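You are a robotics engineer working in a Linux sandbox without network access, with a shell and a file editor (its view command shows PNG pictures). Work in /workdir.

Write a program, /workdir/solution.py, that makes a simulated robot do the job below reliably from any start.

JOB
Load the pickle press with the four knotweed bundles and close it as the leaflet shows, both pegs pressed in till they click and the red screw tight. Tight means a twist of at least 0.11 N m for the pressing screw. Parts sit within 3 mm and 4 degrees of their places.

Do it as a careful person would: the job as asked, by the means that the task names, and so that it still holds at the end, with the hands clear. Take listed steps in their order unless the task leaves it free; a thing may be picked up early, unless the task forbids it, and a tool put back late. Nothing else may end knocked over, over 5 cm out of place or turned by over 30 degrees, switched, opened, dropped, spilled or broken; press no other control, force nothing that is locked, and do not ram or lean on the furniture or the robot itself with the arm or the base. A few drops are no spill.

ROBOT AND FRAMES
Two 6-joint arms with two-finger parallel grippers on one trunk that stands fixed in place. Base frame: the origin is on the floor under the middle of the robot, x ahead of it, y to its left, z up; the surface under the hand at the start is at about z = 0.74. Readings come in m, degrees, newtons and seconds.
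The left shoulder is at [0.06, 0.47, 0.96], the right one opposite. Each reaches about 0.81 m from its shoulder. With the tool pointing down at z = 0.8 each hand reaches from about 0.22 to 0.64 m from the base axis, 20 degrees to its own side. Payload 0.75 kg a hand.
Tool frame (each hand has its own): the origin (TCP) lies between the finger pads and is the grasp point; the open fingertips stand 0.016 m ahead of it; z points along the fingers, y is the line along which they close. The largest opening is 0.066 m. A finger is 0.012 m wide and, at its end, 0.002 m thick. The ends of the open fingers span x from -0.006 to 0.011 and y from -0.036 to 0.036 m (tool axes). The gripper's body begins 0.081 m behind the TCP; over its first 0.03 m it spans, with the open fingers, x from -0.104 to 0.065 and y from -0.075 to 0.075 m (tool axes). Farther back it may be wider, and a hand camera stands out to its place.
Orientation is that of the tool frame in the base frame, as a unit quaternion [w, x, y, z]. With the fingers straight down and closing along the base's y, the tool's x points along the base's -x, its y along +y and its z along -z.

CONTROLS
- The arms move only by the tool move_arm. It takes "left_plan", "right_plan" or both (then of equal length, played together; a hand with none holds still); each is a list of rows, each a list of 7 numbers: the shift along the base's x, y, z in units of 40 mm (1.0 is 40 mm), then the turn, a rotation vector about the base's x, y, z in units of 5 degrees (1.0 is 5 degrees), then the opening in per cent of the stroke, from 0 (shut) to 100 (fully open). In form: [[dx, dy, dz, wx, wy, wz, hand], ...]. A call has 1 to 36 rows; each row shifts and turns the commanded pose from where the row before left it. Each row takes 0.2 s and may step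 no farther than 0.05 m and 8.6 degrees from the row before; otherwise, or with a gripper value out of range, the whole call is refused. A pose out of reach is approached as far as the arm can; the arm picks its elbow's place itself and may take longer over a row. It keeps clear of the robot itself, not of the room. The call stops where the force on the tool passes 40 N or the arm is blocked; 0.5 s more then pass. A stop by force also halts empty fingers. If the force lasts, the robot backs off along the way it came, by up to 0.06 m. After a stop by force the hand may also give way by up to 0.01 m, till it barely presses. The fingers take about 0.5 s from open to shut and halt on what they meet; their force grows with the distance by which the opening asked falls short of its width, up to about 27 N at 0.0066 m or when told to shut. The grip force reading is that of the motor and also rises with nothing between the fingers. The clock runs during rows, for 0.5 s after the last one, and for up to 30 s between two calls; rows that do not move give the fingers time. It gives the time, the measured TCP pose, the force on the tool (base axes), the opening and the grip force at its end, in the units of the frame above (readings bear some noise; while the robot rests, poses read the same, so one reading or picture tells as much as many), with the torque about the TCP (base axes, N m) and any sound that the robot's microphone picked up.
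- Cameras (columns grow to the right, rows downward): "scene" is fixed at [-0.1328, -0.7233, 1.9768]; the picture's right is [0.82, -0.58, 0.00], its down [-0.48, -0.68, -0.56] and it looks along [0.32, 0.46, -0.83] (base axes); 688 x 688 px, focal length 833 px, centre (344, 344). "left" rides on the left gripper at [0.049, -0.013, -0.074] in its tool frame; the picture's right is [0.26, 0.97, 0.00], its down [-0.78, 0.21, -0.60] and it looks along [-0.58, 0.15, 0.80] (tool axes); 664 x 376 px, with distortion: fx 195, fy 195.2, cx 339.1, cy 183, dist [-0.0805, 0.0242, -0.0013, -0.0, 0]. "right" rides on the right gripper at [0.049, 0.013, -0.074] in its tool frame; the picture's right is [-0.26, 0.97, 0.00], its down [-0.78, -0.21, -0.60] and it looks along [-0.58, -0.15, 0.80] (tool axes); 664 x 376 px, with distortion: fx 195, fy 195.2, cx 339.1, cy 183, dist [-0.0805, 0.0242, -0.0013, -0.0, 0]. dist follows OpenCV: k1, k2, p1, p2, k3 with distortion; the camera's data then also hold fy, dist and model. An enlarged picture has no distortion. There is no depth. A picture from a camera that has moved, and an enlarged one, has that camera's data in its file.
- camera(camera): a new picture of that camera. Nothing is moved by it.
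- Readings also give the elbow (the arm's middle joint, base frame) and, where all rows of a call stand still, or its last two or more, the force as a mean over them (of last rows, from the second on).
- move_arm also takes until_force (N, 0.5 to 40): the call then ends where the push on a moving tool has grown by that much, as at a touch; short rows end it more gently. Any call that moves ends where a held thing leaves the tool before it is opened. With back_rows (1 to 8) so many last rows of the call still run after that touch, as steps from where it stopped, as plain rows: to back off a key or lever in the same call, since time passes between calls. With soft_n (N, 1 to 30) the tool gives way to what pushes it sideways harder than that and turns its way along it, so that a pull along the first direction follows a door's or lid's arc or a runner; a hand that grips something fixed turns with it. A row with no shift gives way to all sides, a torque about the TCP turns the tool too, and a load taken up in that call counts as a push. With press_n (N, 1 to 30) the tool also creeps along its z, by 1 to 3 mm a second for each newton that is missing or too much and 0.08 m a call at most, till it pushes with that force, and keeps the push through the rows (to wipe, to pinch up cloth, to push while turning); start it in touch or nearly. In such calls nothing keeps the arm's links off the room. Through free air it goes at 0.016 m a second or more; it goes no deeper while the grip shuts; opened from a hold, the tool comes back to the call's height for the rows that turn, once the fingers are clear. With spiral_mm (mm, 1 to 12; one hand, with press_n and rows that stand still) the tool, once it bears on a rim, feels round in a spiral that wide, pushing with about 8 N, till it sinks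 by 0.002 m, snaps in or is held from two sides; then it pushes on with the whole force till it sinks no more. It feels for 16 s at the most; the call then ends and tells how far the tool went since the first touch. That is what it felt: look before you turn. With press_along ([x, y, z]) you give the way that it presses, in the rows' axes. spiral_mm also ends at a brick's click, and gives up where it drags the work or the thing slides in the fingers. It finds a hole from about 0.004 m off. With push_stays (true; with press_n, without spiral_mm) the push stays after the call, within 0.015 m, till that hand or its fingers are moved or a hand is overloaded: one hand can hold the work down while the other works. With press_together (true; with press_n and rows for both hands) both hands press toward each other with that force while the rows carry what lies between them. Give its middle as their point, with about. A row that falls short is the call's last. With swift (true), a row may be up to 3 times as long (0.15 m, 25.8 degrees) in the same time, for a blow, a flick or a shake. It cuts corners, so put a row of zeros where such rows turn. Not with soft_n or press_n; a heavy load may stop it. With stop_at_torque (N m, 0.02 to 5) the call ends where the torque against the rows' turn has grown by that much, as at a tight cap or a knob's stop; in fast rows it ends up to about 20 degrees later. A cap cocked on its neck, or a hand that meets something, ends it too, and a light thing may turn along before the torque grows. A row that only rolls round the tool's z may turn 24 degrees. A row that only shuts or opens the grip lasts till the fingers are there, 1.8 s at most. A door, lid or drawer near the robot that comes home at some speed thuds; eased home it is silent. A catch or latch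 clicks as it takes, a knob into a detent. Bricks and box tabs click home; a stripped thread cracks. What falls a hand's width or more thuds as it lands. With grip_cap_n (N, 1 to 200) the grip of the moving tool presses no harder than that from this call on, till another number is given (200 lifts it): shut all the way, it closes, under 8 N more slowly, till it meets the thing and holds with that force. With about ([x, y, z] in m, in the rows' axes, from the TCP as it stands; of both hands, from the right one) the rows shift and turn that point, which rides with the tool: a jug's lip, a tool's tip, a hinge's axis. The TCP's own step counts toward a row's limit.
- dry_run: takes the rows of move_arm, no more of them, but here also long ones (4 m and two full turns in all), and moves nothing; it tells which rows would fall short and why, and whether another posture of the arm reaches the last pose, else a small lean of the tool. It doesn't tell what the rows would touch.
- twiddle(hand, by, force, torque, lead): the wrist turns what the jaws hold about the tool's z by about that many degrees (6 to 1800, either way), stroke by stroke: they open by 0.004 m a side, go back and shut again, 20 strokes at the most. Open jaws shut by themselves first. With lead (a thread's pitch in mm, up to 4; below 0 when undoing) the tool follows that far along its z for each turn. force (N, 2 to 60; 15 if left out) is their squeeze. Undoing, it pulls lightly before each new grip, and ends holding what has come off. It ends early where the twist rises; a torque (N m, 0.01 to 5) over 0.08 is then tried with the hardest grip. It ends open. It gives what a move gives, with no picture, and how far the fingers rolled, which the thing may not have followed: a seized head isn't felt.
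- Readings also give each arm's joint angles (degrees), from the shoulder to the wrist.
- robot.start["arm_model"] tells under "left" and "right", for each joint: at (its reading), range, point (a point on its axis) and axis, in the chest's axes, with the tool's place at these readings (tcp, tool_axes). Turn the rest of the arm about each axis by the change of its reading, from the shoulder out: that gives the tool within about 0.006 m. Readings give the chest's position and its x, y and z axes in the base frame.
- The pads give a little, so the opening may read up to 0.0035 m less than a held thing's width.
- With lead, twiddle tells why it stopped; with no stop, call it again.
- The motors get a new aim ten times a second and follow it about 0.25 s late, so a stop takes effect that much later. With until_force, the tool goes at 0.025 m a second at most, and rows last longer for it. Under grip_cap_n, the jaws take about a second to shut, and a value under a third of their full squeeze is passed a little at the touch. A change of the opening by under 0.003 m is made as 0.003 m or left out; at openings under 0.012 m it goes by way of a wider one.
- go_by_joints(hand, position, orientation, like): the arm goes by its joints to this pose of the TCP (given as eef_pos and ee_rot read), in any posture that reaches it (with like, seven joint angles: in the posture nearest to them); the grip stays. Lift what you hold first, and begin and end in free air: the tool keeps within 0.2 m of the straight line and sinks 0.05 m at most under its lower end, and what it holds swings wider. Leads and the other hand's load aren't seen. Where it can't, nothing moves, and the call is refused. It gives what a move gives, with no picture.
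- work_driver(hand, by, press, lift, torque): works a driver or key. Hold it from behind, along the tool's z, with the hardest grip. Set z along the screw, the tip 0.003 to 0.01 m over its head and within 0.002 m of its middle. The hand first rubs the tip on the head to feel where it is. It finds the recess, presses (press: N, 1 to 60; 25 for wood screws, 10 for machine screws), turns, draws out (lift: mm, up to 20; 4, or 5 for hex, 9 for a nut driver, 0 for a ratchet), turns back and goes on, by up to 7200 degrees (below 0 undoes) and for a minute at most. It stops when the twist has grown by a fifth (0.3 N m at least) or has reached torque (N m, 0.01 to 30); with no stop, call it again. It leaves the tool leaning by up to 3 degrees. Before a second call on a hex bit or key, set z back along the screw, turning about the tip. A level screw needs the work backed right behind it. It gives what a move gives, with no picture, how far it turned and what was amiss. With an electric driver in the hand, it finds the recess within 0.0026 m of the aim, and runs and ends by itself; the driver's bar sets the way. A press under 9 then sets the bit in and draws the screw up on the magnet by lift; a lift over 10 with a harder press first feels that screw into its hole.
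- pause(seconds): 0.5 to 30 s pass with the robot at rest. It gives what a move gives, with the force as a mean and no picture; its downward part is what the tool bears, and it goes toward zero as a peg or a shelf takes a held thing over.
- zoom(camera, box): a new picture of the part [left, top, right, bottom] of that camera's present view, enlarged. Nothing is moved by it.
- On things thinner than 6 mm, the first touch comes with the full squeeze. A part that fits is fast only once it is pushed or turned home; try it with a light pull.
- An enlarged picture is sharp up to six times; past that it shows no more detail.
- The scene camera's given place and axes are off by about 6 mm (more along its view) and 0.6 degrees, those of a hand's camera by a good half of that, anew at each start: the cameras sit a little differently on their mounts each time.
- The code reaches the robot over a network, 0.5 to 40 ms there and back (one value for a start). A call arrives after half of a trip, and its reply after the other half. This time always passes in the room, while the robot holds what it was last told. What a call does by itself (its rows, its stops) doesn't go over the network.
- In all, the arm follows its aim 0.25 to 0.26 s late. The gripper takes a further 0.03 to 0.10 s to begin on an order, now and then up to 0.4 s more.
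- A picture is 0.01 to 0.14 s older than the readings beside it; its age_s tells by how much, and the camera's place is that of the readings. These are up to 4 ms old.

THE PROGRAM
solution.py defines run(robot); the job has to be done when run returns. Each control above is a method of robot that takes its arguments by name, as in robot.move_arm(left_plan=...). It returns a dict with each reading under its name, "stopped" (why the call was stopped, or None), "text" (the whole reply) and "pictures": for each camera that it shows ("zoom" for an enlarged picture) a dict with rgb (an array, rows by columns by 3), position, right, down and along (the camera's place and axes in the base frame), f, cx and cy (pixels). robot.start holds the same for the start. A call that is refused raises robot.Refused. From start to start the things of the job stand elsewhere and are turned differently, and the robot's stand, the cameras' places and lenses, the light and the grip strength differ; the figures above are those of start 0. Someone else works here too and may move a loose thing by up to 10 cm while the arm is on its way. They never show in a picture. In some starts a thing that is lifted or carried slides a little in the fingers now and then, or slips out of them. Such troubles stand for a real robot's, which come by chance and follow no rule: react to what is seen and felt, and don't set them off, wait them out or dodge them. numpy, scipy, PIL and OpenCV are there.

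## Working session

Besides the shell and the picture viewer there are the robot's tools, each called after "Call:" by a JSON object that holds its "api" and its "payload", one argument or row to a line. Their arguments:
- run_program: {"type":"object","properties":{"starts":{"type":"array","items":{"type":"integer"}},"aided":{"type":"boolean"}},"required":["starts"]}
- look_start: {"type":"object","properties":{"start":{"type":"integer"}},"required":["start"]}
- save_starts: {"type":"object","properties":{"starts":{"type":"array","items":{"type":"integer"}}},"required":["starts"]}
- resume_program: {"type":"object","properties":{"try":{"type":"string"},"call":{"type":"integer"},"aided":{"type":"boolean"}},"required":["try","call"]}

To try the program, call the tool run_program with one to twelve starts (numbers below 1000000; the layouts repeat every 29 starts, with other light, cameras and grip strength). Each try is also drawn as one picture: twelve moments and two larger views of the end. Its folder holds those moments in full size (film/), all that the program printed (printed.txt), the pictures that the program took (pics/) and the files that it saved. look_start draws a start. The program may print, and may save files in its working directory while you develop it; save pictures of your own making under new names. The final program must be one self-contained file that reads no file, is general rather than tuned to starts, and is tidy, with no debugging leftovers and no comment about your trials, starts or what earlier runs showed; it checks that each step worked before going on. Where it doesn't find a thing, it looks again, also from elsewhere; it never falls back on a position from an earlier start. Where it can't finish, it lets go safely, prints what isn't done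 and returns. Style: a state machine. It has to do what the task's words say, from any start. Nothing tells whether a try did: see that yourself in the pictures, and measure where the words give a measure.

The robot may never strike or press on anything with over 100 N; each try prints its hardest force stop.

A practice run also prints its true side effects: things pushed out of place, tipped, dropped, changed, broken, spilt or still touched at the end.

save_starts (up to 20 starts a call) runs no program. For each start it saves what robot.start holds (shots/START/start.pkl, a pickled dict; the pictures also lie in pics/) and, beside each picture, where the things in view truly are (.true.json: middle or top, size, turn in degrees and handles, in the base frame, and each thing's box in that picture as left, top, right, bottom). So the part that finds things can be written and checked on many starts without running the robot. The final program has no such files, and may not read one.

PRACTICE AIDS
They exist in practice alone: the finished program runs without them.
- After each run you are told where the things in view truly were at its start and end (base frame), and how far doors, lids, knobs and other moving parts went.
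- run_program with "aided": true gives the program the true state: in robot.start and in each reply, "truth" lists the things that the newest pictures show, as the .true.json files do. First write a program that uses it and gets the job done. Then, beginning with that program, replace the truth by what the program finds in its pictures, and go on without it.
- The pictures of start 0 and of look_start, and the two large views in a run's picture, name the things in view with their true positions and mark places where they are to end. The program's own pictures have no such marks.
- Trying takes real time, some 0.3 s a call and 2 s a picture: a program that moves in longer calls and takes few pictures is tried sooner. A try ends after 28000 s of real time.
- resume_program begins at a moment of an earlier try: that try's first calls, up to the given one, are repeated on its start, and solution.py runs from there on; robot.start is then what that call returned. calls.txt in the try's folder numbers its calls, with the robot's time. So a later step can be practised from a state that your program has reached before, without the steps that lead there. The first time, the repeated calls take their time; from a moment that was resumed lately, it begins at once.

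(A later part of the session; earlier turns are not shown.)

```bash
cd /workdir; sed -n 1,340p src/i_job.py
```

```text
# ---------------------------------------------------------------- the job

class Seat:
    """A place in the tub's frame (mm), with the poses in which a part may be brought there.

    entry: how far over the seat the part first meets the press
    drops, rolls, aside: from what heights, how far tipped about its y and how far off in x it is let go
    tipping: how much it matters there that the fingers close on the level
    pushed: whether the part has to be pushed home
    """

    def __init__(self, x, z, entry, yaws=(0, 180), drops=(0,), rolls=(0,), aside=0, tipping=0, pushed=False):
        self.at, self.entry, self.tipping, self.pushed = shift(x, 0, z), entry, tipping, pushed
        ways = list(product(rolls, drops, yaws))
        self.poses = np.array([shift(x + aside, 0, z + drop) @ spin(Y, roll) @ spin(UP, yaw)
                               for roll, drop, yaw in ways])
        self.surcharges = np.array([0.15 * (drop - drops[0]) + 0.4 * abs(roll) for roll, drop, _ in ways])

    def goals(self, tub, lift=None):
        return Goals(tub.pose @ self.poses, lift or self.entry + 25, self.surcharges, self.tipping, self.pushed)


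ALL_ROUND = range(0, 360, 15)
GRID_SEAT = Seat(0, 4, 62, drops=(3,))
BUNDLE_SEATS = ([Seat(60 * side, 21.7, 58, drops=(11,), rolls=(-6, 6, 0), aside=-2.7 * side) for side in (1, -1)]
                + [Seat(23 * side, 21.7, 58, drops=(18, 21), tipping=20) for side in (1, -1)])
PLATE_SEAT = Seat(0, 35.4, 31, drops=(3,))
RIM_SEAT = Seat(0, 60.5, 5.5)
PEG_SEATS = [Seat(x, 78, 15.8, ALL_ROUND, pushed=True) for x in (LUG, -LUG)]
SCREW_SEAT = Seat(0, 108.5, 17.6, ALL_ROUND)
WING_GRASPS = [Grasp((0, 0, 0.6), 7, 56, 66, yaw) for yaw in (90, -90)]
COVERS = (GRID, PLATE, LID)
THREAD_PITCH = 4 * MM
NEARLY_TIGHT, TIGHT = 0.17, 0.24  # N m; well over what is asked, since the readings hold the wrist's friction


class State(Enum):
    SURVEY = "find the parts"
    TUB = "stand the tub within easy reach"
    GRID = "put the grid into the tub"
    BUNDLES = "lay the four bundles on the grid"
    PLATE = "put the plate on the bundles"
    LID = "put the lid on"
    PEGS = "press both pegs in till they click"
    SCREW = "put the screw into the lid"
    TIGHTEN = "tighten the screw"
    CLEAR = "take the hands away"
    DONE = "nothing"


LOADING = (State.GRID, State.BUNDLES, State.PLATE, State.LID)
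RECKONING_ERRORS = (ArithmeticError, LookupError, TypeError, ValueError, cv2.error)  # from a degenerate view or pose


class PressJob(Worker):
    """Each state's handler does one piece of work and returns the next state, or raises a Setback.

    A part counts as fitted once it has the tub as its carrier.
    """

    PATIENCE = 16
    MOST_STEPS = 150
    MOST_STRAIGHTENINGS = 9

    def __init__(self, robot):
        self.tub, self.lid = Thing("tub", TUB), Thing("lid", LID)
        self.grid, self.plate, self.screw = Thing("grid", GRID), Thing("plate", PLATE), Thing("screw", SCREW)
        self.bundles = [Thing("bundle", BUNDLE) for _ in BUNDLE_SEATS]
        self.pegs = [Thing("peg", PEG) for _ in PEG_SEATS]
        super().__init__(robot, [
            Thing("leaflet", LEAFLET), Thing("press board", PRESS_BOARD), Thing("bundle board", BUNDLE_BOARD),
            self.tub, self.lid, self.grid, self.plate, self.screw, *self.bundles, *self.pegs])
        self.calibrated, self.clicked, self.crooked, self.straightenings = set(), set(), set(), 0
        self.site, self.pending, self.moved_aside = None, State.GRID, set()
        self.handlers = {
            State.SURVEY: self.survey, State.TUB: self.place_tub, State.GRID: self.fit_grid,
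            State.BUNDLES: self.fit_bundle, State.PLATE: self.fit_plate, State.LID: self.fit_lid,
            State.PEGS: self.fit_peg, State.SCREW: self.fit_screw, State.TIGHTEN: self.tighten,
            State.CLEAR: self.clear}

    def run(self):
        state, setbacks = State.SURVEY, 0
        for _ in range(self.MOST_STEPS):
            if state is State.DONE or setbacks >= self.PATIENCE:
                break
            try:
                if setbacks:
                    self.recover()
                if state not in (State.SURVEY, State.CLEAR):
                    self.find()
                if self.tub_is_ill_placed(state):
                    self.pending, state = state, State.TUB
                state, setbacks = self.handlers[state](), 0
            except (Setback, self.robot.Refused, *RECKONING_ERRORS) as trouble:
                print(f"Trying to {state.value}: {trouble}")
                setbacks += 1
                self.fumbles += not isinstance(trouble, Slide)
        if state is State.DONE:
            print("The press is loaded and closed, both pegs have clicked and the screw is tight.")
        else:
            self.give_up(self.pending if state is State.TUB else state)

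    def tub_is_ill_placed(self, state):
        """Whether the tub has strayed from its site while it is loaded, or stands where the screw can't be turned."""
        if state in LOADING:
            distance, angle = gap(self.site, self.tub.pose)
            return distance > 0.025 or angle > 12
        return state in (State.SCREW, State.TIGHTEN) and np.isinf(self.turning_efforts(self.tub.pose[None], 0)[0])

    def recover(self):
        """Get clear after a setback, in which the tub may have been nudged."""
        if self.tub.known and self.tub.carrier is None:
            self.map.loosen(self.tub, spread((4, 4, 0), (0, 0, 2.5)))
        for hand in self.hands:
            if hand not in self.parked:
                self.map.loosen(hand, spread(2 * min(self.fumbles, 4), 0.3 * min(self.fumbles, 4)))
                with suppress(Setback):
                    self.retreat(hand)
                    if hand.load:
                        self.uncover_tub(hand)
                    elif self.fumbles > 1:
                        self.park(hand)

    def uncover_tub(self, hand):
        """Take a load out from over the tub, where it is in the cameras' way: up, as it may hang low, and aside."""
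        offset = (hand.load.pose - (self.tub.pose if self.tub.known else self.tub.last_seen))[:3, 3]
        if hand.load is not self.tub and norm(offset[:2]) < 0.14:
            aside = np.sign(hand.arm.shoulder[1]) * self.station()[:3, 1]
            with suppress(Setback):
                self.line(hand, raised(hand.pose, 25))
            self.travel(hand, moved(hand.pose, 0.01 * UP + (0.16 - offset @ aside) * aside))

    def give_up(self, state):
        """Set down what is held, at a free place if one can be had, and take the hands away."""
        for hand in self.hands:
            for way in (self.put_aside, self.put_aside, self.put_aside, self.put_down_here, self.park, self.park):
                with suppress(Setback, self.robot.Refused, *RECKONING_ERRORS):
                    if bool(hand.load) != (way == self.park):
                        way(hand)
        states = list(State)
        print("Not done: " + "; ".join(left.value for left in states[states.index(state):-2]))

    # -- steps common to all parts

    def loose(self, things):
        """Those things that are not fitted yet; if one of them is in a hand or in the tub, just that one."""
        things = [thing for thing in things if thing.carrier is not self.tub]
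        return [thing for thing in things if thing.carrier or self.over_tub(thing)][:1] or things

    def over_tub(self, thing):
        return (abs(self.in_tub(thing)[:2, 3]) < [0.11, 0.054]).all()

    def in_tub(self, thing):
        return inverse(self.tub.pose) @ thing.pose

    def vacant(self, seats, things):
        return [seat for seat in seats
                if not any(thing.carrier is self.tub and gap(thing.local, seat.at)[0] < 12 * MM for thing in things)]

    def easiest(self, things, seat):
        """The thing that is most easily brought to a seat."""
        def cost(thing):
            planner = Planner(self.room(thing), self.hands, GRASPS[thing.shape])
            takes = planner.takes(thing)
            return min(planner.direct(takes, puts).cost, 12 + takes.min())

        if len(things) == 1:
            return things[0]
        puts = Planner(self.room(), self.hands, GRASPS[things[0].shape]).puts(seat.goals(self.tub))
        return min(things, key=cost)

    def over(self, hand, goal, height):
        """The tool pose that holds the load some mm over a pose in the tub's frame."""
        return self.tub.pose @ raised(goal, height) @ inverse(hand.load.local)

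    def post_watcher(self, hand, tool):
        """Bring the other hand to where it sees the tub, and the load with the tool at a pose. Returns that hand."""
        watcher, at = self.other(hand), tool @ hand.load.local
        obstacles = hand.obstacles(tool)
        middle = (at[:3, 3] + apply(self.tub.pose, RIM_SEAT.at[:3, 3]) / 2) / 1.5
        room = Room(self.room_for(watcher).obstacles + obstacles + hand.burden(tool))
        tools, costs = self.posts(watcher, middle, room)
        if len(tools) == 0:
            return None
        rays = unit(at[:3, 3] - (tools @ watcher.mount)[:, :3, 3])
        merits = (self.eyes.shares(watcher, tools, hand.load, at, obstacles)
                  + 1.5 * self.eyes.shares(watcher, tools, self.tub, self.tub.pose)
                  + np.minimum(norm(np.cross(rays, unit(at[:3, 3] - (tool @ hand.mount)[:3, 3]))), 0.85)
                  + 0.4 * np.minimum(abs(rays @ tool[:3, 1]), 0.5))
        self.travel(watcher, tools[(merits - costs + self.whims(len(costs))).argmax()])
        self.look(watcher, self.tub)
        return watcher

    def see_tub(self, camera):
        """Bring a camera into step with the tub, by its rim and by the grid while that is in sight."""
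        bare = self.grid.carrier is self.tub and sum(bundle.carrier is self.tub for bundle in self.bundles) < 2
        return any([self.eyes.observe(camera, self.tub), bare and self.eyes.observe(camera, self.grid, firm=True)])

    def sight(self, hand, watcher=None, hole=None):
        """Measure the load against the tub, or against a hole in it, with both hands' cameras."""
        def sees_tub(camera):
            if hole is not None:
                return self.eyes.pinpoint(camera, self.tub, apply(self.tub.pose, hole))
            return thing is self.lid or self.see_tub(camera)

        thing = hand.load
        load_seen, tub_seen = [self.see_load(hand, hand)], []
        if watcher:
            tub_seen.append(sees_tub(watcher))
            load_seen.append(self.see_load(watcher, hand))
        tub_seen.append(sees_tub(hand))
        if not any(load_seen) or thing.shape in COVERS and not (load_seen[-1] or self.fumbles > 2):
            raise Setback(f"the {thing.name} is not to be made out in the fingers")
        if not any(tub_seen) and not (thing.shape in COVERS and self.fumbles > 0):
            raise Setback("the tub is not to be seen")

    def can_go_on(self, hand, goal, height):
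        """Whether a load, as it now lies in the fingers, can still be put at a pose in the tub's frame from here."""
        tools = np.array([self.over(hand, goal, height + mm) for mm in (0, 14)])
        return (gap(tools[0], hand.pose)[1] < 15 and self.clearances(hand, tools).min() > 0
                and self.onward(hand, Goals(self.tub.pose @ goal[None], height + 14)).cost < 8)

    def hover(self, hand, watcher, goal, height, tolerance, hole=None):
        """Hold the load lined up (within a tolerance, mm) some mm over a pose in the tub's frame."""
        thing = hand.load
        marks = thing.shape.bounds if hole is None else np.array([thing.shape.points[:, 2].min() * UP, 0 * UP])
        for attempt in range(7):
            level = height + (0 if attempt else 9)
            target = self.over(hand, goal, level)
            self.settle(hand, self.over(hand, goal, level + 14), target, tries=min(2 + attempt, 4))
            self.sight(hand, watcher, hole)
            distance, angle = gap(inverse(hand.grasp.tool), thing.local)
            if (distance > 5 * MM or angle > 7) and not self.can_go_on(hand, goal, level):
                raise Slide(f"the {thing.name} has slid in the fingers")
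            misses = (apply(self.in_tub(thing), marks) - apply(goal, marks)) / MM - level * UP
            if (attempt or tolerance > 2) and abs(misses * [1, 1, 0.3]).max() < tolerance * (0.85 + 0.15 * attempt):
                return
        raise Setback(f"the {thing.name} could not be lined up")

    def bring(self, thing, seat, margin, tolerance, hole=None):
        """Fetch a thing and hold it a margin (mm) short of entering at its seat.

        Returns the hand, the watching hand if there is one, and the pose aimed at in the tub's frame.
        """
        plan = self.fetch(thing, seat.goals(self.tub))
        hand, goal = plan.hand, seat.poses[plan.choice]
        height = seat.entry + margin - (goal[2, 3] - seat.at[2, 3]) / MM
        watcher = self.post_watcher(hand, self.over(hand, goal, height))
        if not watcher:
            self.park(self.other(hand))
        if thing.shape not in COVERS or not watcher:
            self.face(hand, self.tub, self.over(hand, goal, height + 20))
            self.look(hand, self.tub)
        self.travel(hand, self.over(hand, goal, height + 25))
        self.map.loosen(thing, spread((1.5, 0.1, 1.5), (0.3, 2, 0.3), hand.pose))
        self.hover(hand, watcher, goal, height, tolerance, hole)
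        return hand, watcher, goal

    def enter_tub(self, hand, goal, heights, give=5.5):
        """Lower the load into the tub through some heights over its goal; the hand may trail by give (all mm)."""
        if self.lower(hand, self.over(hand, goal, 0), heights, give) > heights[-1] + give:
            self.line(hand, raised(hand.pose, 15))
            raise Setback(f"the {hand.load.name} caught on the tub")

    def sits(self, thing, cameras, seat, within):
        """Look at a part at its seat, and count it as fitted if it is within (mm, degrees) of it. Tells which."""
        local = self.in_tub(thing)
        flat = moved(spin(UP, yaw_of(local)), np.r_[local[:2, 3], seat.at[2, 3]])
        self.map.enter(thing, self.tub.pose @ flat, spread((1.5, 1.5, 0.5), (0.7, 0.7, 1.5)), self.tub, self.tub)
        self.map.loosen(self.tub, spread((1, 1, 0), (0, 0, 0.6)))
        seen = any([self.see_tub(camera) and self.eyes.observe(camera, thing) for camera in cameras if camera])
        distance, angle = min((gap(thing.local, seat.at @ spin(UP, yaw)) for yaw in (0, 180)), key=lambda off: off[1])
        if not (seen and distance < within[0] * MM and angle < within[1]):
            self.map.enter(thing, thing.pose, spread(1, 1), beside=thing)
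        return thing.carrier is self.tub

    def review(self, thing, hand, watcher, seat, within):
        """Make sure that a part that was just let go sits in its place."""
        self.face(hand, thing, hand.pose, 1.0)
        if not self.sits(thing, (hand, watcher), seat, within):
            raise Setback(f"the {thing.name} does not sit in its place")

    def lay(self, hand, watcher, goal):
        """Let the load go at a pose in the tub's frame, just over its seat, so that nothing is dragged along."""
        marks = hand.load.shape.bounds
        for _ in range(3):
            self.settle(hand, self.over(hand, goal, 8), self.over(hand, goal, 0), within=0.8 * MM, tries=3)
            self.map.loosen(self.tub, spread((0.5, 0.5, 0), (0, 0, 0.3)))
            self.sight(hand, watcher)
            misses = (apply(self.in_tub(hand.load), marks) - apply(goal, marks)) / MM
            if abs(misses.mean(0) * [1, 1, 0.4]).max() < 0.8 and abs(misses[:, :2]).max() < 1.8:
                break
        else:
            if norm(misses.mean(0)[:2]) > 2.3 and self.fumbles < 3:
                raise Setback(f"the {hand.load.name} does not come to its place")
        self.let_go(hand)

    def fit_flat(self, thing, seat):
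        """Put the grid or the plate into the tub."""
        hand, watcher, goal = self.bring(thing, seat, 11, 1.1)
        self.enter_tub(hand, goal, seat.entry - np.array([3, 9, 17]), 2.9)
        self.see_load(hand, hand)
        if angle_between(self.in_tub(thing)[:3, 2], UP) > 5:
            raise Setback(f"the {thing.name} is askew")
        self.enter_tub(hand, goal, [height for height in (32, 18, 6) if height < seat.entry - 17])
        self.sight(hand, watcher)
        self.lay(hand, watcher, goal)
        self.review(thing, hand, watcher, seat, (4.5, 3.5))

    # -- states

    def survey(self):
        for hand in self.hands:
            if hand not in self.calibrated:
                if not hand.calibrate() and self.fumbles < 4:
                    self.line(hand, moved(hand.pose, 0.025 * X))
                    raise Setback(f"the {hand.name} camera could not make out its fingers")
                self.calibrated.add(hand)
        self.find()
        return State.TUB

    def turning_efforts(self, sites, spare):
        """How awkward it would be to turn the screw with the tub at each of some sites, or a spare bit (m) farther."""
        wings = sites[:, None] @ [SCREW_SEAT.at @ spin(UP, yaw) @ WING_GRASPS[0].tool for yaw in (0, 120, 240)]
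        return np.min([strain(hand, moved(wings, spare * unit((wings[..., :3, 3] - hand.arm.shoulder) * [1, 1, 0])), 50)
                       for hand in self.hands], (0, 2))

    def efforts(self, sites):
        """How awkward the rest of the job would be with the tub at each of some sites."""
        home = pose(at=TABLE * UP)
        bundles = [bundle for bundle in self.bundles if bundle.carrier is not self.tub]
        steps = [(self.grid, GRID_SEAT), *zip(bundles, self.vacant(BUNDLE_SEATS, self.bundles)),
                 (self.plate, PLATE_SEAT), (self.lid, RIM_SEAT), *zip(self.pegs, PEG_SEATS), (self.screw, SCREW_SEAT)]
        steps = [(thing, seat) for thing, seat in steps if thing.carrier is not self.tub and thing in self.things]
        total = np.minimum(2 * self.turning_efforts(sites, 0.015), 200)
        for thing, seat in steps:
            press = Room([(TUB, home)] + [(GRID, home @ GRID_SEAT.at)] * (thing.shape is BUNDLE))
            planner = Planner(press, self.hands, GRASPS[thing.shape])
```

```bash
cd /workdir; sed -n 340,662p src/i_job.py
```

```text
            planner = Planner(press, self.hands, GRASPS[thing.shape])
            takes = np.minimum(Planner(self.room(thing), self.hands, planner.grasps).takes(thing), 8)
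            goals = seat.poses[::2] if thing.shape.period == 360 else seat.poses[-2:]
            fits = np.array([planner.misfits[g] + planner.place_cost(home @ goals[0], g) if np.isfinite(misfit)
                             else np.inf for g, misfit in enumerate(planner.misfits)])
            usable = np.isfinite(fits)
            tools = sites[:, None, None] @ goals[:, None] @ planner.tools[usable]
            costs = [strain(hand, tools, seat.entry + 25) + (fits + take)[usable]
                     for hand, take in zip(self.hands, takes)]
            total += np.minimum(np.min(costs, (0, 2, 3)), 30)
        return total

    def place_tub(self):
        """Choose the tub's site. Things that lie there are moved aside first, one at a time."""
        tub = self.tub
        movable = [thing for thing in self.things if thing.shape in GRASPS and thing.carrier is None
                   and thing is not tub and thing not in self.moved_aside]
        sites = self.stages(tub, range(-104, 81, 26), range(-90, 91, 30), 18, movable)
        sites = np.vstack([tub.pose[None], sites[:len(sites) // 2]])
        footprints = apply(sites, TUB.skin)
        gaps = np.array([Room([(thing.shape, thing.pose)]).leeway(footprints) for thing in movable]
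                        + [self.room(tub, *movable).leeway(footprints)])
        in_the_way = gaps[:-1] < ELBOW_ROOM
        in_the_way[:, 0] = False
        efforts = self.efforts(sites) + 10 * np.exp(-gaps[-1] / (25 * MM))
        efforts += np.where(in_the_way, 8, 7 * np.exp(-gaps[:-1] / (25 * MM))).sum(0)
        best, extra = efforts.argmin(), efforts - efforts.min()
        bearable = 6 + 3 * self.fumbles ** 2 + 8 * (self.grid.carrier is tub)
        if tub.carrier is None and extra[0] >= bearable and in_the_way[:, best].any():
            self.move_aside(movable[in_the_way[:, best].argmax()], sites[best])
            return State.TUB
        if tub.carrier is not None or extra[0] >= bearable:
            free = 1 + np.flatnonzero(~in_the_way[:, 1:].any(0))
            sites = np.vstack([sites[free], sites[free] @ spin(UP, 180)])
            plan = self.fetch(tub, Goals(sites, surcharges=np.tile(extra[free], 2)))
            self.set_down(plan.hand, sites[plan.choice])
            self.face(plan.hand, tub, plan.hand.pose)
            self.look(plan.hand, tub)
        self.site = tub.pose
        may_have_shifted = self.pending is State.PLATE and not self.over_tub(self.plate)
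        return State.BUNDLES if may_have_shifted else self.pending

    def move_aside(self, thing, site):
        """Take a thing away from the tub's site to where it will be handy."""
        stages = self.stages(thing)
        gaps = Room([(TUB, site)]).leeway(apply(stages, thing.shape.skin))
        if not (gaps > 0.035).any():
            self.moved_aside.add(thing)
            raise Setback(f"there is no other place for the {thing.name}")
        stages, gaps = stages[gaps > 0.035], gaps[gaps > 0.035]
        plan = self.fetch(thing, Goals(stages, surcharges=20 * abs(gaps - 0.08)))
        self.set_down(plan.hand, stages[plan.choice])
        self.moved_aside.add(thing)

    def fit_grid(self):
        self.fit_flat(self.grid, GRID_SEAT)
        return State.BUNDLES

    def fit_bundle(self):
        seats, bundles = self.vacant(BUNDLE_SEATS, self.bundles), self.loose(self.bundles)
        if not seats:
            settled = self.straightenings > self.MOST_STRAIGHTENINGS or self.bundles_lie_right()
            return State.PLATE if settled else State.BUNDLES
        bundle = self.easiest(bundles, seats[0])
        if bundle.carrier is None and self.over_tub(bundle):
            hand = self.inspect(self.tub, [bundle, bundle])
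            self.map.loosen(bundle, spread((2, 2, 1), 2))
            self.look(hand, bundle)
            seat = min(seats, key=lambda seat: gap(seat.at, self.in_tub(bundle))[0])
            local = self.in_tub(bundle)
            if abs((local - seat.at)[:3, 3]).max() < 12 * MM and abs(local[1, 1]) > np.cos(np.radians(15)):
                within = self.bundle_tolerance() * (0.6 if bundle in self.crooked else 1)
                if not self.sits(bundle, [hand], seat, within):
                    self.straighten(bundle, seat)
                return State.BUNDLES
        hand, watcher, goal = self.bring(bundle, seats[0], 7, 2.5)
        self.enter_tub(hand, goal, (38, 22, 8))
        self.lay_bundle(hand, watcher, goal, seats[0])
        return State.BUNDLES

    def lay_bundle(self, hand, watcher, goal, seat):
        """Let a bundle go over its bay, allowing for how the lower fingertip shoves it aside as it falls past."""
        bundle, half = hand.load, hand.grasp.freed / 2
        self.sight(hand, watcher)
        tips = apply(inverse(self.tub.pose) @ hand.pose, np.array([[0, -half, 16 * MM], [0, half, 16 * MM]]))
        beside = tips[tips[:, 2].argmin(), 0] - self.in_tub(bundle)[0, 3]
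        tipped = np.ptp(tips[:, 2]) > 0.7 * half
        allowance = np.sign(beside) * np.clip(14.7 * MM - abs(beside), 1.7 * MM * tipped, 3.4 * MM)
        self.crooked.discard(bundle)
        self.lay(hand, watcher, moved(goal, (seat.at[0, 3] + allowance - goal[0, 3]) * X))
        self.review(bundle, hand, watcher, seat, self.bundle_tolerance())

    def bundle_tolerance(self):
        """How far (mm, degrees) a bundle may seem to lie off: less while it is easy to get at and little was tried."""
        hemmed_in = sum(self.over_tub(bundle) for bundle in self.bundles) > 2
        return np.add((1.7, 2.1), 0.35 * hemmed_in + 0.07 * self.straightenings)

    def bundles_lie_right(self):
        """Look over all four bundles. Those that are off their places count as loose again."""
        hand = self.inspect(self.tub, self.bundles)
        seats = [min(BUNDLE_SEATS, key=lambda seat: gap(seat.at, bundle.local)[0]) for bundle in self.bundles]
        within = self.bundle_tolerance() + 0.2
        self.straightenings += 0.5
        self.crooked = {bundle for bundle, at in zip(self.bundles, seats) if not self.sits(bundle, [hand], at, within)}
        return not self.crooked

    def straighten(self, bundle, seat):
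        """Set right a bundle that lies in its bay but off its place, or else take out its neighbour first."""
        self.straightenings += 1
        self.crooked.add(bundle)
        if self.straightenings > self.MOST_STRAIGHTENINGS:
            print("Not done: a bundle lies in its bay, but could not be brought quite to its place.")
            self.map.enter(bundle, bundle.pose, spread(0, 0), beside=bundle, carrier=self.tub)
            return
        planner, goals = Planner(self.room(bundle), self.hands, BAY_GRASPS), seat.goals(self.tub, 30)
        plan = planner.direct(3 * planner.takes(bundle), planner.puts(goals))
        if np.isinf(plan.cost):
            self.take_out_neighbour(bundle)
            return
        hand = plan.hand
        self.take(plan, bundle, 12)
        revised = self.onward(hand, goals)
        goal = seat.poses[(revised if np.isfinite(revised.cost) else plan).choice]
        self.lay_bundle(hand, self.post_watcher(hand, hand.pose), goal, seat)

    def take_out_neighbour(self, bundle):
        """Put aside a bundle that lies next to another in the tub, to make room for the fingers."""
        for other in self.bundles:
            if other is not bundle and self.over_tub(other) and gap(other.pose, bundle.pose)[0] < 55 * MM:
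                plan = Planner(self.room(other), self.hands, BAY_GRASPS).handiest(other)
                if np.isfinite(plan.cost):
                    self.take(plan, other, 70)
                    return self.put_aside(plan.hand)
        raise Setback("no hand can straighten the bundle")

    def fit_plate(self):
        self.fit_flat(self.plate, PLATE_SEAT)
        return State.LID

    def lid_is_down(self):
        """Whether all of the lid's lip has sunk into the tub."""
        local = self.in_tub(self.lid)
        highest = apply(local, block(79, 49, (0, 0)))[:, 2].max()
        return highest < RIM_SEAT.at[2, 3] + 2.7 * MM and angle_between(local[:3, 2], UP) < 1.6

    def fit_lid(self):
        tub, lid = self.tub, self.lid
        hand, watcher, goal = self.bring(lid, RIM_SEAT, 10, 1.3)
        self.line(hand, self.over(hand, goal, 5))
        hand.arm.feel(-hand.local[2, :3], 8, 4)
        self.check(hand)
        for _ in range(2):
            self.map.loosen(lid, spread(0.5, 1))
            self.sight(hand, watcher)
            if self.lid_is_down():
                break
        else:
            self.map.loosen(tub, spread((7, 7, 0), (0, 0, 3)))
            self.line(hand, raised(hand.pose, 30))
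            raise Setback("the lid did not sink into the tub")
        self.let_go(hand)
        self.map.loosen(lid, spread(1, 0.7))
        seen = [self.eyes.observe(camera, lid) for camera in (watcher, hand) if camera]
        if not (any(seen) and self.lid_is_down()):
            raise Setback("the lid does not sit in its place")
        level = moved(spin(UP, yaw_of(lid.pose @ inverse(goal))), np.r_[lid.pose[:2, 3], tub.pose[2, 3]])
        self.map.enter(tub, level, spread((1, 1, 1.5), 0.7), beside=lid)
        tub.shape = LIDDED_TUB
        self.things.remove(lid)
        return State.PEGS

    def plug(self, thing, seat):
        """Bring a peg or the screw to its hole and put its tip in. Returns what bring does."""
        hole = seat.at[:3, 3] + (seat.entry * MM + thing.shape.points[:, 2].min()) * UP
        hand, watcher, goal = self.bring(thing, seat, 5, 0.9, hole)
        for _ in range(3):
            heights = seat.entry - np.array([0, 3, 6, 9])
            if self.lower(hand, self.over(hand, goal, 0), heights) < seat.entry - 3.5:
                return hand, watcher, goal
            self.hover(hand, watcher, goal, seat.entry + 5, 0.9, hole)
        raise Setback(f"the {thing.name} did not find its hole")

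    def push_till_click(self, hand, target):
        """Push straight down over a tool pose, harder and harder and with a wiggle. Tells whether a click was heard."""
        arm = hand.arm
        arm.heard = ""
        for force in range(6, 28, 3):
            forces = 3.5 * (force > 10) * np.array([X, Y, -X, -Y, 0 * X]) - force * UP
            there = moved(target, (hand.pose[2, 3] - target[2, 3]) * UP)
            pushed = arm.push(hand.as_read(there), forces @ hand.local[:3, :3])
            clicked = "snap" in arm.heard or "click" in arm.heard
            if clicked or not pushed or hand.pose[2, 3] < target[2, 3] - 9 * MM:
                break
        arm.resync()
        self.check(hand)
        return clicked

    def make_sure_it_is_in(self, hand, watcher, seat):
        """Keep hold of a peg or the screw, and lift it off, unless it is seen to stand in its hole."""
        thing = hand.load
        self.map.loosen(thing, spread((2, 0.2, 2), (1, 8, 1), hand.pose))
        self.map.loosen(self.tub, spread((2, 2, 0), (0, 0, 1.5)))
        with suppress(Setback):
            self.sight(hand, watcher)
            local = self.in_tub(thing)
            if angle_between(local[:3, 2], UP) < 12 and local[2, 3] < seat.at[2, 3] + (seat.entry - 4) * MM:
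                return
        self.line(hand, raised(hand.pose, 25))
        raise Setback(f"the {thing.name} did not go into its hole")

    def stand_in_hole(self, thing, seat, hand, watcher):
        """Let go of a peg or the screw in its hole, and see that it stands there."""
        self.let_go(hand)
        local = self.in_tub(thing)
        upright = moved(spin(UP, yaw_of(local)), np.r_[seat.at[:2, 3], local[2, 3]])
        self.map.enter(thing, self.tub.pose @ upright, spread((0.7, 0.7, 2.5), 2.5), beside=self.tub, carrier=self.tub)
        self.map.loosen(self.tub, spread((3, 3, 0), (0, 0, 2)))
        seen = [self.eyes.observe(camera, self.tub) and self.eyes.observe(camera, thing)
                for camera in (watcher, hand) if camera]
        return any(seen) and gap(thing.local, seat.at)[0] < 12 * MM

    def press_peg(self, peg):
        """Press a peg that stands in its hole home with the fingertips."""
        hand, tips = self.touch(peg, self.tub, fingertip_grasps(PEG, range(-24, 25, 12), np.eye(4)))
        clicked = self.push_till_click(hand, raised(tips, -5))
        depth = tips[2, 3] - hand.pose[2, 3]
        self.line(hand, raised(hand.pose, 45))
        peg.local = moved(peg.local, -depth * UP)
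        self.map.loosen(peg, spread((0.5, 0.5, 2), 1))
        self.map.loosen(self.tub, spread((3, 3, 0), (0, 0, 2)))
        self.look(hand, self.tub)
        if not clicked and not (self.eyes.observe(hand, peg) and peg.local[2, 3] < PEG_SEATS[0].at[2, 3] + 2 * MM):
            raise Setback("the peg did not click")
        self.clicked.add(peg)

    def fit_peg(self):
        standing = [peg for peg in self.pegs if peg.carrier is self.tub and peg not in self.clicked]
        seats = self.vacant(PEG_SEATS, self.pegs)
        if standing:
            self.press_peg(standing[0])
        elif seats:
            peg = self.easiest(self.loose(self.pegs), seats[0])
            hand, watcher, goal = self.plug(peg, seats[0])
            if self.push_till_click(hand, self.over(hand, goal, 0)):
                self.clicked.add(peg)
            else:
                self.make_sure_it_is_in(hand, watcher, seats[0])
            if not self.stand_in_hole(peg, seats[0], hand, watcher) and peg not in self.clicked:
                self.map.forget(peg)
                raise Setback("the peg does not stand in its hole")
        return State.PEGS if standing or seats else State.SCREW

    def fit_screw(self):
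        hand, watcher, goal = self.plug(self.screw, SCREW_SEAT)
        if self.lower(hand, self.over(hand, goal, 0), (5, 2, -1, -4, -7), (6, 5, 4, 4, 4)) > 5:
            raise Setback("the screw stuck in its hole")
        hand.arm.resync()
        if not self.stand_in_hole(self.screw, SCREW_SEAT, hand, watcher):
            self.map.forget(self.screw)
            raise Setback("the screw does not stand in its hole")
        return State.TIGHTEN

    def screw_axis(self):
        return self.tub.pose @ moved(spin(UP, yaw_of(self.screw.local)), self.screw.local[2, 3] * UP)

    def tighten(self):
        """Turn the screw by its wings, half a turn at a time, till it holds against the twist."""
        tub, screw = self.tub, self.screw
        options = [(strain(hand, self.screw_axis() @ grasp.tool, 50), hand, grasp.tool) for hand in self.hands
                   for grasp in WING_GRASPS
                   if -166 < hand.arm.postures(hand.as_read(self.screw_axis() @ grasp.tool))[5] < 16]
        if not options:
            raise Setback("no hand reaches the screw from above")
        _, hand, wings = min(options, key=lambda option: option[0])
        arm = hand.arm
        self.park(self.other(hand))
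        self.retreat(hand)
        arm.grip(Arm.OPEN)
        self.face(hand, tub, raised(self.screw_axis() @ wings, 50))
        self.look(hand, tub)
        self.travel(hand, raised(self.screw_axis() @ wings, 42))
        self.look(hand, tub)
        self.map.loosen(screw, spread((0.3, 0.3, 1), (0.5, 0.5, 3)))
        if not self.eyes.observe(hand, screw):
            raise Setback("the screw is not to be made out")
        self.settle(hand, raised(self.screw_axis() @ wings, 36), raised(self.screw_axis() @ wings, 21))
        push = 2 * MM
        for _ in range(14):
            self.line(hand, self.screw_axis() @ wings)
            if abs(arm.grip(0) - 55.5 * MM) > 3 * MM:
                arm.grip(Arm.OPEN)
                raise Setback("the fingers did not close on the screw's wings")
            start, before = arm.posture[5], tub.pose
            held = inverse(hand.pose) @ screw.pose
            degrees = min(180, 140 - start)
            tight = (arm.twist(arm.commanded @ shift(x=2.6), degrees, THREAD_PITCH * degrees / 360 + push, NEARLY_TIGHT)
                     and arm.snug(arm.commanded @ shift(x=2.6), push, TIGHT))
            at = hand.pose @ held
            arm.grip(Arm.OPEN)
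            arm.resync()
            self.map.loosen(tub, spread((2, 2, 0), (0, 0, 5)))
            self.look(hand, tub)
            along = (yaw_of(before) - yaw_of(tub.pose) + 180) % 360 - 180
            sunk = THREAD_PITCH * (arm.posture[5] - start - along) / 360
            screw.local = moved(spin(UP, yaw_of(inverse(tub.pose) @ at)), (screw.local[2, 3] - sunk) * UP)
            self.map.loosen(screw, spread((0.3, 0.3, 1), (0.5, 0.5, 2)))
            self.eyes.observe(hand, screw)
            if tight and screw.local[2, 3] < SCREW_SEAT.at[2, 3] - 7 * MM:
                self.line(hand, raised(hand.pose, 45))
                return State.CLEAR
            push = min(push + 4 * MM * (along > 5), 10 * MM)
            wings = wings if arm.posture[5] < 16 else spin(UP, 180) @ wings
            self.check(hand, arm.follow([arm.postures(hand.as_read(raised(self.screw_axis() @ wings, 3)))]))
        raise Setback("the screw does not get tight")

    def clear(self):
        for hand in self.hands:
            self.park(hand)
        return State.DONE


def run(robot):
    PressJob(robot).run()
```

```bash
cd /workdir; cat src/f_eyes.py; ls runs/083_start156/pics | head -30; cat dev/build.py | head -60
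```

```text
# ---------------------------------------------------------------- finding things

WORK_AREA = np.array([[0.16, -0.68], [0.9, 0.72]])
LEAST_MARKED = {TUB: 0.6, GRID: 0.7, PLATE: 0.45, LID: 0.6, BUNDLE: 0.45}


class Eyes:
    """Takes pictures of things and keeps the map up to date."""

    def __init__(self, cameras, things):
        self.cameras, self.things = cameras, things
        self.map = Map(cameras, things)
        self.let_downs = []  # shapes and places at which a hand's camera found none of them

    def support(self, points):
        """Height of the table or board under each point."""
        heights = np.full(len(points), TABLE)
        for board in self.things:
            if board.shape in BOARDS and board.known:
                over = (abs(apply(inverse(board.pose), points)[:, :2]) < board.shape.boxes[0, 1, :2]).all(1)
                heights[over] = BOARD_TOP
        return heights

    def resting(self, shape, at, level=True):
        """The pose of a thing that lies about there, and the covariance of that guess."""
        heights = np.array([TABLE])
        if shape not in (*BOARDS, LEAFLET):
            heights = self.support(apply(at, grown(shape.points, 3 * MM)))
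        at = moved(at, UP * (heights.mean() + shape.rest[2, 3] - at[2, 3]))
        lean = 8 if shape.radius < 0.06 else 2.5
        if level and np.ptp(heights) == 0:
            return at, spread((60, 60, 0.6), (0.4, 0.4, 30)) + spread(0, (0, 0, 7 * (shape is SCREW)), at)
        return at, spread((60, 60, 5), (lean, lean, 30))

    def _clear(self, camera, view, thing, strict=False):
        """Mark in a view what may stand in front of a thing or be taken for it; if strict, also what is half clear."""
        camera.mask(view, held=thing is not None and thing.carrier is camera)
        others = [other for other in self.things if other.known and other is not thing
                  and other.shape not in BOARDS and other.carrier is not camera]
        view.blockers = [(other.pose, other.shape.boxes if strict else other.shape.opaque) for other in others]
        view.blockers += [(at, shape.boxes) for shape, at in self._robot_parts(camera)]
        view.twins = [other.pose[:3, 3] for other in others if thing is not None and other.shape is thing.shape]
        return view

    def _robot_parts(self, camera):
        """The shapes and poses of the parts of the robot that may come between a camera and the table."""
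        hands = [hand for hand in self.cameras if isinstance(hand, Hand) and hand is not camera]
        return [(ROBOT_BODY, np.eye(4))] + [part for hand in hands for part in hand.obstacles(hand.pose)]

    def picture(self, camera, thing, poses, margin):
        """A close view that shows a thing at any of some poses and a margin (m) round it, or None."""
        points = apply(np.array(poses), thing.shape.bounds).reshape(-1, 1, 3)
        box = camera.box_around((points + margin * np.array([X, -X, Y, -Y])).reshape(-1, 3))
        if box is None:
            return None
        view = camera.view(box)
        distance = norm(poses[0][:3, 3] - view.camera[:3, 3])
        return self._clear(camera, view.coarser(distance / thing.shape.grain), thing)

    @staticmethod
    def seek(view, shape, poses, span, axes=(X, Y)):
        """The pose that suits a view best, among some poses shifted by up to span along two axes."""
        distance = norm(poses[0][:3, 3] - view.camera[:3, 3])
        step = max(span / 12, 2 * distance / view.focal)
        return Sweep(view, shape.guises[0], step, distance).peaks(poses, axes, span)[0][1]

    def scatter(self, view, shape, expected, prior):
        """A few poses that suit a view, out of many that are spread over a prior."""
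        ray = unit(expected[:3, 3] - view.camera[:3, 3])
        twists = np.random.default_rng(0).multivariate_normal(np.zeros(6), 2 * prior, (3, 16))
        twists[..., :3] = (twists[..., :3] @ ray)[..., None] * ray
        axes = align(UP, ray).T[:2]
        span = np.clip(3 * np.sqrt(np.linalg.eigvalsh(axes @ prior[:3, :3] @ axes.T)[-1]), 8 * MM, 0.04)
        return [self.seek(view, shape, [nudged(expected, twist) for twist in group], span, axes) for group in twists]

    def measure(self, camera, thing, expected, prior, span, swing):
        """Fit a thing in a close picture, seeking it within span (m) and swing (degrees) on the level.

        Of two bundles that suit about equally well, the nearer is taken.
        """
        shape = thing.shape
        count = int(np.radians(swing) * shape.radius / max(span / 6, 2 * MM))
        poses = [turned(expected, UP, angle) for angle in np.linspace(-swing, swing, 2 * count + 3)[1:-1]]
        view = self.picture(camera, thing, poses, max(span + 2 * MM, 8 * MM + 0.15 * shape.radius))
        if view is None:
            return None
        reaches = (span, span / 2) if shape is BUNDLE and span > 0.025 else (span,)
        fits = [Fit.best(view, shape, expected, prior, (None, self.seek(view, shape, poses, far))) for far in reaches]
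        return max(fits, key=lambda fit: fit.merit() - 0.01 * fit.surprise ** 2)

    @staticmethod
    def convincing(fit, shape):
        return fit is not None and fit.merit() >= shape.fair - 0.23 and fit.shown >= 0.06 and fit.surprise < 6

    def _astray(self, view, thing, prior):
        """How far a thing may have slid or tipped unnoticed, and where a view suggests that it is then."""
        shape, at = thing.shape, thing.pose
        if isinstance(thing.carrier, Hand):
            tool, swivel = thing.carrier.pose, shape in (PLATE, LID)
            pinch, slide = tool @ shift(2.6, 0, 10), 4 + 0.1 * norm(thing.local[:3, 3]) / MM
            poses = [pinch @ spin(Y, pitch) @ inverse(pinch) @ at @ spin(UP, yaw)
                     for pitch in range(-18, 19, 6) for yaw in (range(-20, 21, 5) if swivel else [0])]
            groups = [poses, [at]] + [[raised(tipped, -14) for tipped in poses]] * (shape is BUNDLE)
            return (spread((slide, 0.6, slide), (1.5, 8, 1.5), tool) + spread(0, (0, 0, 8 * swivel), at),
                    [self.seek(view, shape, group, 9 * MM, tool[:3, ::2].T[:2]) for group in groups])
        if thing.carrier and shape is SCREW:
            poses = [turned(at, UP, yaw) for yaw in range(-90, 90, 6)]
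            return spread(3, (3, 3, 40)), [self.seek(view, shape, poses, 8 * MM)]
        doubt = spread((4, 4, 5), (4, 4, 4))
        return doubt, self.scatter(view, shape, at, prior + doubt)

    def observe(self, camera, thing, firm=False):
        """Look for a thing where the map has it, or unless firm, near there. Corrects the map; tells if it is there."""
        shape = thing.shape
        for _ in range(2):
            prior, rows = self.map.doubt(camera, thing)
            ray = unit((thing.pose - camera.pose @ camera.mount)[:3, 3])
            flatten = np.column_stack([np.eye(2), ray[:2] / max(-ray[2], 0.4)])
            span = np.clip(3 * np.sqrt(np.linalg.eigvalsh(flatten @ prior[:3, :3] @ flatten.T)[-1]), 4 * MM, 0.05)
            swing = np.clip(3 * np.degrees(np.sqrt(prior[5, 5])), 1, 25)
            expected = thing.pose
            fit = self.measure(camera, thing, expected, prior, span, swing)
            if fit is None:
                return False
            if gap(expected, thing.pose)[0] > 0.15 * MM:  # the picture has shown that the hand crept with its load
                prior, rows = self.map.doubt(camera, thing)
                fit = Fit.best(fit.view, shape, thing.pose, prior, (None, fit.pose))
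            if fit.match < shape.fair and thing.carrier is not camera:
                guesses = self.scatter(fit.view, shape, thing.pose, prior)
                fit = max(fit, Fit.best(fit.view, shape, thing.pose, prior, guesses), key=Fit.merit)
            if (fit.match < shape.fair or fit.surprise > 3.5) and not firm:
                doubt, guesses = self._astray(fit.view, thing, prior)
                other = Fit.best(fit.view, shape, thing.pose, prior + doubt, [fit.pose, *guesses])
                gain = other.merit() - fit.merit() + 0.1 * (fit.surprise > 3.5)
                seated = isinstance(thing.carrier, Thing) and shape in (GRID, PLATE)
                if gain > 0.4 * (1 - shape.fair) + 0.03 + 0.07 * seated and other.match > shape.fair - 0.1:
                    self.map.loosen(thing, doubt)
                    fit, prior = other, prior + doubt
            if not self.convincing(fit, shape):
                return False
            self.map.absorb(fit, prior, rows)
            if span < 0.4 * shape.radius:
                break
        return True

    def pinpoint(self, hand, thing, point):
        """Bring a hand's camera into step with the part of a thing round a point. Tells whether that is there."""
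        box = hand.box_around(point + block(24, 24, 12))
        if box is None:
            return False
        view = hand.view(box)
        ray = point - view.camera[:3, 3]
        view = self._clear(hand, view.coarser(norm(ray) / (0.17 * MM)), thing)
        self.map.loosen(hand, spread((1.2, 1.2, 0.2), 0, pose(align(UP, ray))))
        prior, rows = self.map.doubt(hand, thing)
        fit = Fit(view, thing.shape, thing.pose, prior)
        if fit.match > 0.6:
            self.map.absorb(fit, prior, rows)
        return fit.match > 0.6

    def _sketch(self, hand, thing=None):
        """An empty view from a hand, with what would be in its way."""
        blank = np.zeros((*hand.size[::-1] // 2, 3), np.uint8)
        view = View(blank, hand.lens["f"] / 2.1, hand.size / 4, hand.pose @ hand.mount)
        return self._clear(hand, view, thing, strict=True)

    def shares(self, hand, tools, thing, at, blockers=()):
        """How much of a thing's outline at a pose a hand would see from each of some tool poses."""
        view, shares = self._sketch(hand, thing), []
        view.blockers += [(place, shape.opaque) for shape, place in blockers]
        for tool in tools:
            view.camera = tool @ hand.mount
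            shown, whole = (len(view.outline(thing.shape, at, 3, whole)[0]) for whole in (False, True))
            shares.append(min(shown / max(whole, 1), 0.92))
        return np.array(shares)

    def chances(self, hand, tools, spots):
        """How likely a hand is to notice a small thing at each of some spots, from each of some tool poses."""
        view = self._sketch(hand)
        view.hidden = cv2.dilate(view.hidden, np.ones((15, 15), np.uint8))
        view.blockers = [(thing.pose, thing.shape.boxes) for thing in self.things
                         if thing.known and thing.shape in (TUB, LIDDED_TUB, LEAFLET)]
        chances = np.zeros((len(tools), len(spots)))
        for row, tool in zip(chances, tools):
            view.camera = tool @ hand.mount
            shown = np.flatnonzero(view.inside(view.project(spots), 10))
            x, y = view.project(spots[shown]).astype(int).T
            shown = shown[(view.hidden[y, x] == 0) & ~view.blocked(spots[shown])]
            row[shown] = np.clip((0.47 - norm(spots[shown] - view.camera[:3, 3])) / 0.14, 0, 1)
        return chances

    @staticmethod
    def candidates(view, shape, area, lies):
        """Likely poses (score, pose) of a shape within an area, at any yaw in one of some lies; the best first."""
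        eye = view.camera[:3, 3]
        cell = np.clip(0.3 * (eye[2] - TABLE), 0.06, 0.36)
        step = max(2 * MM, shape.radius / (36 if shape is TUB else 22))
        yaws = np.arange(0, shape.period, min(np.degrees(2 * step / shape.radius), 12))
        counts = np.ceil((area[1] - area[0]) / cell).astype(int)
        half = (area[1] - area[0]) / counts / 2
        sweeps, found, clutter = {}, [], 0.8 * (shape is PEG)
        for index in np.ndindex(*counts):
            middle = np.r_[area[0] + (2 * np.array(index) + 1) * half, TABLE + 4 * MM]
            seen = apply(inverse(view.camera), middle)
            if seen[2] < 0.04 or not view.inside(view.pixels(seen), -cell * view.focal / seen[2] / 2):
                continue
            band = round(2 * np.log2(seen[2]))
            if band not in sweeps:
                sweeps[band] = Sweep(view, shape, step, 2 ** (band / 2))
            poses = [moved(spin(UP, yaw) @ lie, middle) for yaw in yaws for lie in lies]
            found += sweeps[band].peaks(poses, (X, Y), half.max(), 6, 24 if shape.radius < 0.06 else 48, clutter)
        return sorted((peak for peak in found if peak[0] > 0.28 - 0.13 * clutter), key=lambda peak: -peak[0])

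    def _taken(self, shape, at):
        """Whether a pose lies off the table or where something else is; the leaflet faces the robot from the back."""
        boards, border = shape in BOARDS, min(0.7 * shape.radius, 0.12)
        if (at[:2, 3] < WORK_AREA[0] + border).any() or (at[:2, 3] > WORK_AREA[1] - border).any():
            return True
        if shape is LEAFLET and (at[0, 3] < WORK_AREA[:, 0].mean() - 0.04 or at[0, 2] > -0.6):
            return True
        return any(box_distance(other.pose, other.shape.boxes, at[:3, 3])
                   < (60 if boards else 9 if other.shape is shape else 2) * MM
                   for other in self.things if other.known and (other.shape in BOARDS) == boards)

    @staticmethod
    def quality(fit, shape, shown):
        """How much better than fair a fit is, where some share of the outline ought to show."""
        return (fit.match - shape.fair - 0.5 * max(shown - fit.shown, 0) - (fit.surprise > 6)
                - 0.6 * max(LEAST_MARKED.get(shape, 0) - fit.marked, 0))

    def examine(self, camera, thing, at):
        """Take a close look at a candidate. Tells the quality of its fit, that fit, and whether it lies level."""
        shape = thing.shape
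        expected, prior = self.resting(shape, at)
        fit = self.measure(camera, thing, expected, prior + self.map.height_doubt(camera),
                           8 * MM + 0.13 * shape.radius, 20 if shape.radius < 0.06 else 4)
        if fit is None:
            return -np.inf, None, True
        options = [(fit, True)]
        for level, flip in [(False, 0)] + [(True, 180)] * (shape is PRESS_BOARD):
            guess = turned(fit.pose, UP, flip)
            expected, prior = self.resting(shape, guess, level)
            guesses = [guess]
            if shape.radius < 0.06 and isinstance(camera, Hand) and 0.35 < fit.match < shape.fair:
                for pitch in (-22, -11, 11, 22):
                    poses = [turned(expected @ spin(X, pitch), UP, yaw) for yaw in (-8, 0, 8)]
                    guesses.append(self.seek(fit.view, shape, poses, 12 * MM))
            options.append((Fit.best(fit.view, shape, expected, prior + self.map.height_doubt(camera), guesses), level))
        return max(((self.quality(fit, shape, 0.8) - 0.07 * (not level), fit, level) for fit, level in options),
                   key=lambda verdict: verdict[0])

    def adopt(self, camera, thing, fit, level):
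        """Put a thing on the map where a fit has it."""
        shape, found = thing.shape, fit.pose
        if shape.period == 180 and thing.last_seen is not None and found[:3, 0] @ thing.last_seen[:3, 0] < 0:
            found = found @ spin(UP, 180)
        flat = moved(spin(UP, yaw_of(found)) @ shape.rest, found[:3, 3])
        self.map.enter(thing, *self.resting(shape, flat, level))
        prior, rows = self.map.doubt(camera, thing)
        self.map.absorb(Fit.best(fit.view, shape, thing.pose, prior, [found]), prior, rows)

    def tell_twins(self, hand, things):
        """Bring a hand's camera into step with what is known and looks like some things, by way of a landmark."""
        loose = [other for other in self.things if other.known and not other.carrier]
        twins = [other for other in loose if any(other.shape is thing.shape for thing in things)]
        landmarks = [other for other in loose if twins and other.shape in (TUB, LID, GRID)
                     and gap(other.pose, hand.pose)[0] < 0.33
                     and self.shares(hand, [hand.pose], other, other.pose)[0] > 0.6]
        for other in sorted(landmarks, key=lambda other: gap(other.pose, twins[0].pose)[0])[:1] + twins:
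            self.observe(hand, other, firm=True)

    def overview(self, camera, things):
        """A wide view, without the robot, in which to seek some things."""
        if isinstance(camera, Hand):
            self.tell_twins(camera, things)
        view = camera.wide_view()
        camera.mask(view)
        for shape, at in self._robot_parts(camera):
            view.hide(shape.solids, at)
        return view

    def search(self, camera, things, area, leniency=0.1):
        """Look over an area for things whose places are not known. Tells whether all were found."""
        view = self.overview(camera, things)
        for shape in dict.fromkeys(thing.shape for thing in things):
            missing = [thing for thing in things if thing.shape is shape and not thing.known]
            for other in self.things:
                if missing and other.known and other.shape not in BOARDS:
                    pieces = other.shape.solids if other.shape in (LEAFLET, BUNDLE) else other.shape.blocks
                    view.hide(pieces, other.pose)
            tried, doubtful = [], []
            for _, at in self.candidates(view, shape, area, [shape.rest]) if missing else []:
                if self._taken(shape, at) or any(norm(at[:3, 3] - spot) < 0.015 for spot in tried):
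                    continue
                tried.append(at[:3, 3])
                quality, fit, level = self.examine(camera, missing[0], at)
                if not isinstance(camera, Hand):
                    quality -= 0.2 * sum(norm(at[:2, 3] - spot) < 0.025
                                         for kind, spot in self.let_downs if kind is shape)
                if quality > 0.04 and not self._taken(shape, fit.pose):
                    self.adopt(camera, missing.pop(0), fit, level)
                elif quality > -leniency:
                    doubtful.append((quality, fit, level))
                if not missing or len(tried) >= (9 if shape.radius < 0.06 else 6):
                    break
            for _, fit, level in sorted(doubtful, key=lambda verdict: -verdict[0]):
                if missing and not self._taken(shape, fit.pose):
                    self.adopt(camera, missing.pop(0), fit, level)
        return all(thing.known for thing in things)

    def rummage(self, hand, thing, room, leniency):
        """Look round where a thing was last seen for it lying on or in something else in a room, level or not."""
        shape, middle = thing.shape, thing.last_seen[:2, 3]
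        view = self.overview(hand, [thing])
        for twin in self.things:
            if twin.known and twin.shape is shape:
                view.hide(shape.solids, twin.pose)
        tilts = [(X, 0), (X, 20), (X, -20), (X, 45), (X, -45), (Y, 20), (Y, -20)] + [(X, 90)] * (shape in (PEG, SCREW))
        best = (-leniency, None)
        for height in range(4, 70, 16):
            lies = [raised(turned(shape.rest, axis, degrees), height) for axis, degrees in tilts]
            peaks = self.candidates(view, shape, np.array([middle - 0.09, middle + 0.09]), lies)
            for at in [at for _, at in peaks if abs(room.distance(apply(at, shape.skin))) < 12 * MM][:2]:
                prior = spread((60, 60, 12), (14, 14, 30))
                fit = self.measure(hand, thing, at, prior, 10 * MM, 12)
                if fit is not None:
                    guesses = self.scatter(fit.view, shape, fit.pose, spread(4, 7))
                    fit = Fit.best(fit.view, shape, at, prior, [fit.pose, *guesses])
                    afloat = abs(room.distance(apply(fit.pose, shape.skin)) + 2 * MM)
                    quality = self.quality(fit, shape, 0.5) - 20 * max(afloat - 5 * MM, 0) + min(fit.merit(), 0)
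                    best = max(best, (quality, fit), key=lambda verdict: verdict[0])
        if best[1] is not None:
            handy = UP + unit((hand.arm.shoulder - best[1].pose[:3, 3]) * [1, 1, 0]) / 2
            rolls = range(0, 360, {PEG: 10, SCREW: 180}.get(shape, 360))
            found = max((best[1].pose @ spin(UP, roll) for roll in rolls), key=lambda at: at[:3, 1] @ handy)
            self.map.enter(thing, found, spread(8, 8), beside=hand)
            if not self.observe(hand, thing, firm=True):
                self.map.forget(thing)
000_left.json
000_left.png
000_right.json
000_right.png
000_scene.json
000_scene.png
004_zoom.json
004_zoom.png
006_zoom.json
006_zoom.png
008_zoom.json
008_zoom.png
011_zoom.json
011_zoom.png
015_zoom.json
015_zoom.png
016_zoom.json
016_zoom.png
017_zoom.json
017_zoom.png
018_zoom.json
018_zoom.png
019_zoom.json
019_zoom.png
020_zoom.json
020_zoom.png
021_zoom.json
021_zoom.png
022_zoom.json
022_zoom.png
import glob,sys
src=''.join(open(f).read() for f in sorted(glob.glob('/workdir/src/?_*.py')))
if 'final' in sys.argv: open('/workdir/solution.py','w').write(src)
else:
    open('/workdir/dev/sol.py','w').write(src+'\n\n'+open('/workdir/dev/hook.py').read())
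    exp=[a for a in sys.argv[1:] if a.endswith('.py')]
    open('/workdir/solution.py','w').write("import sys; sys.path.insert(0,'/workdir/dev')\nfrom sol import *\n"+(open(exp[0]).read() if exp else 'run=dev_run\n'))
```

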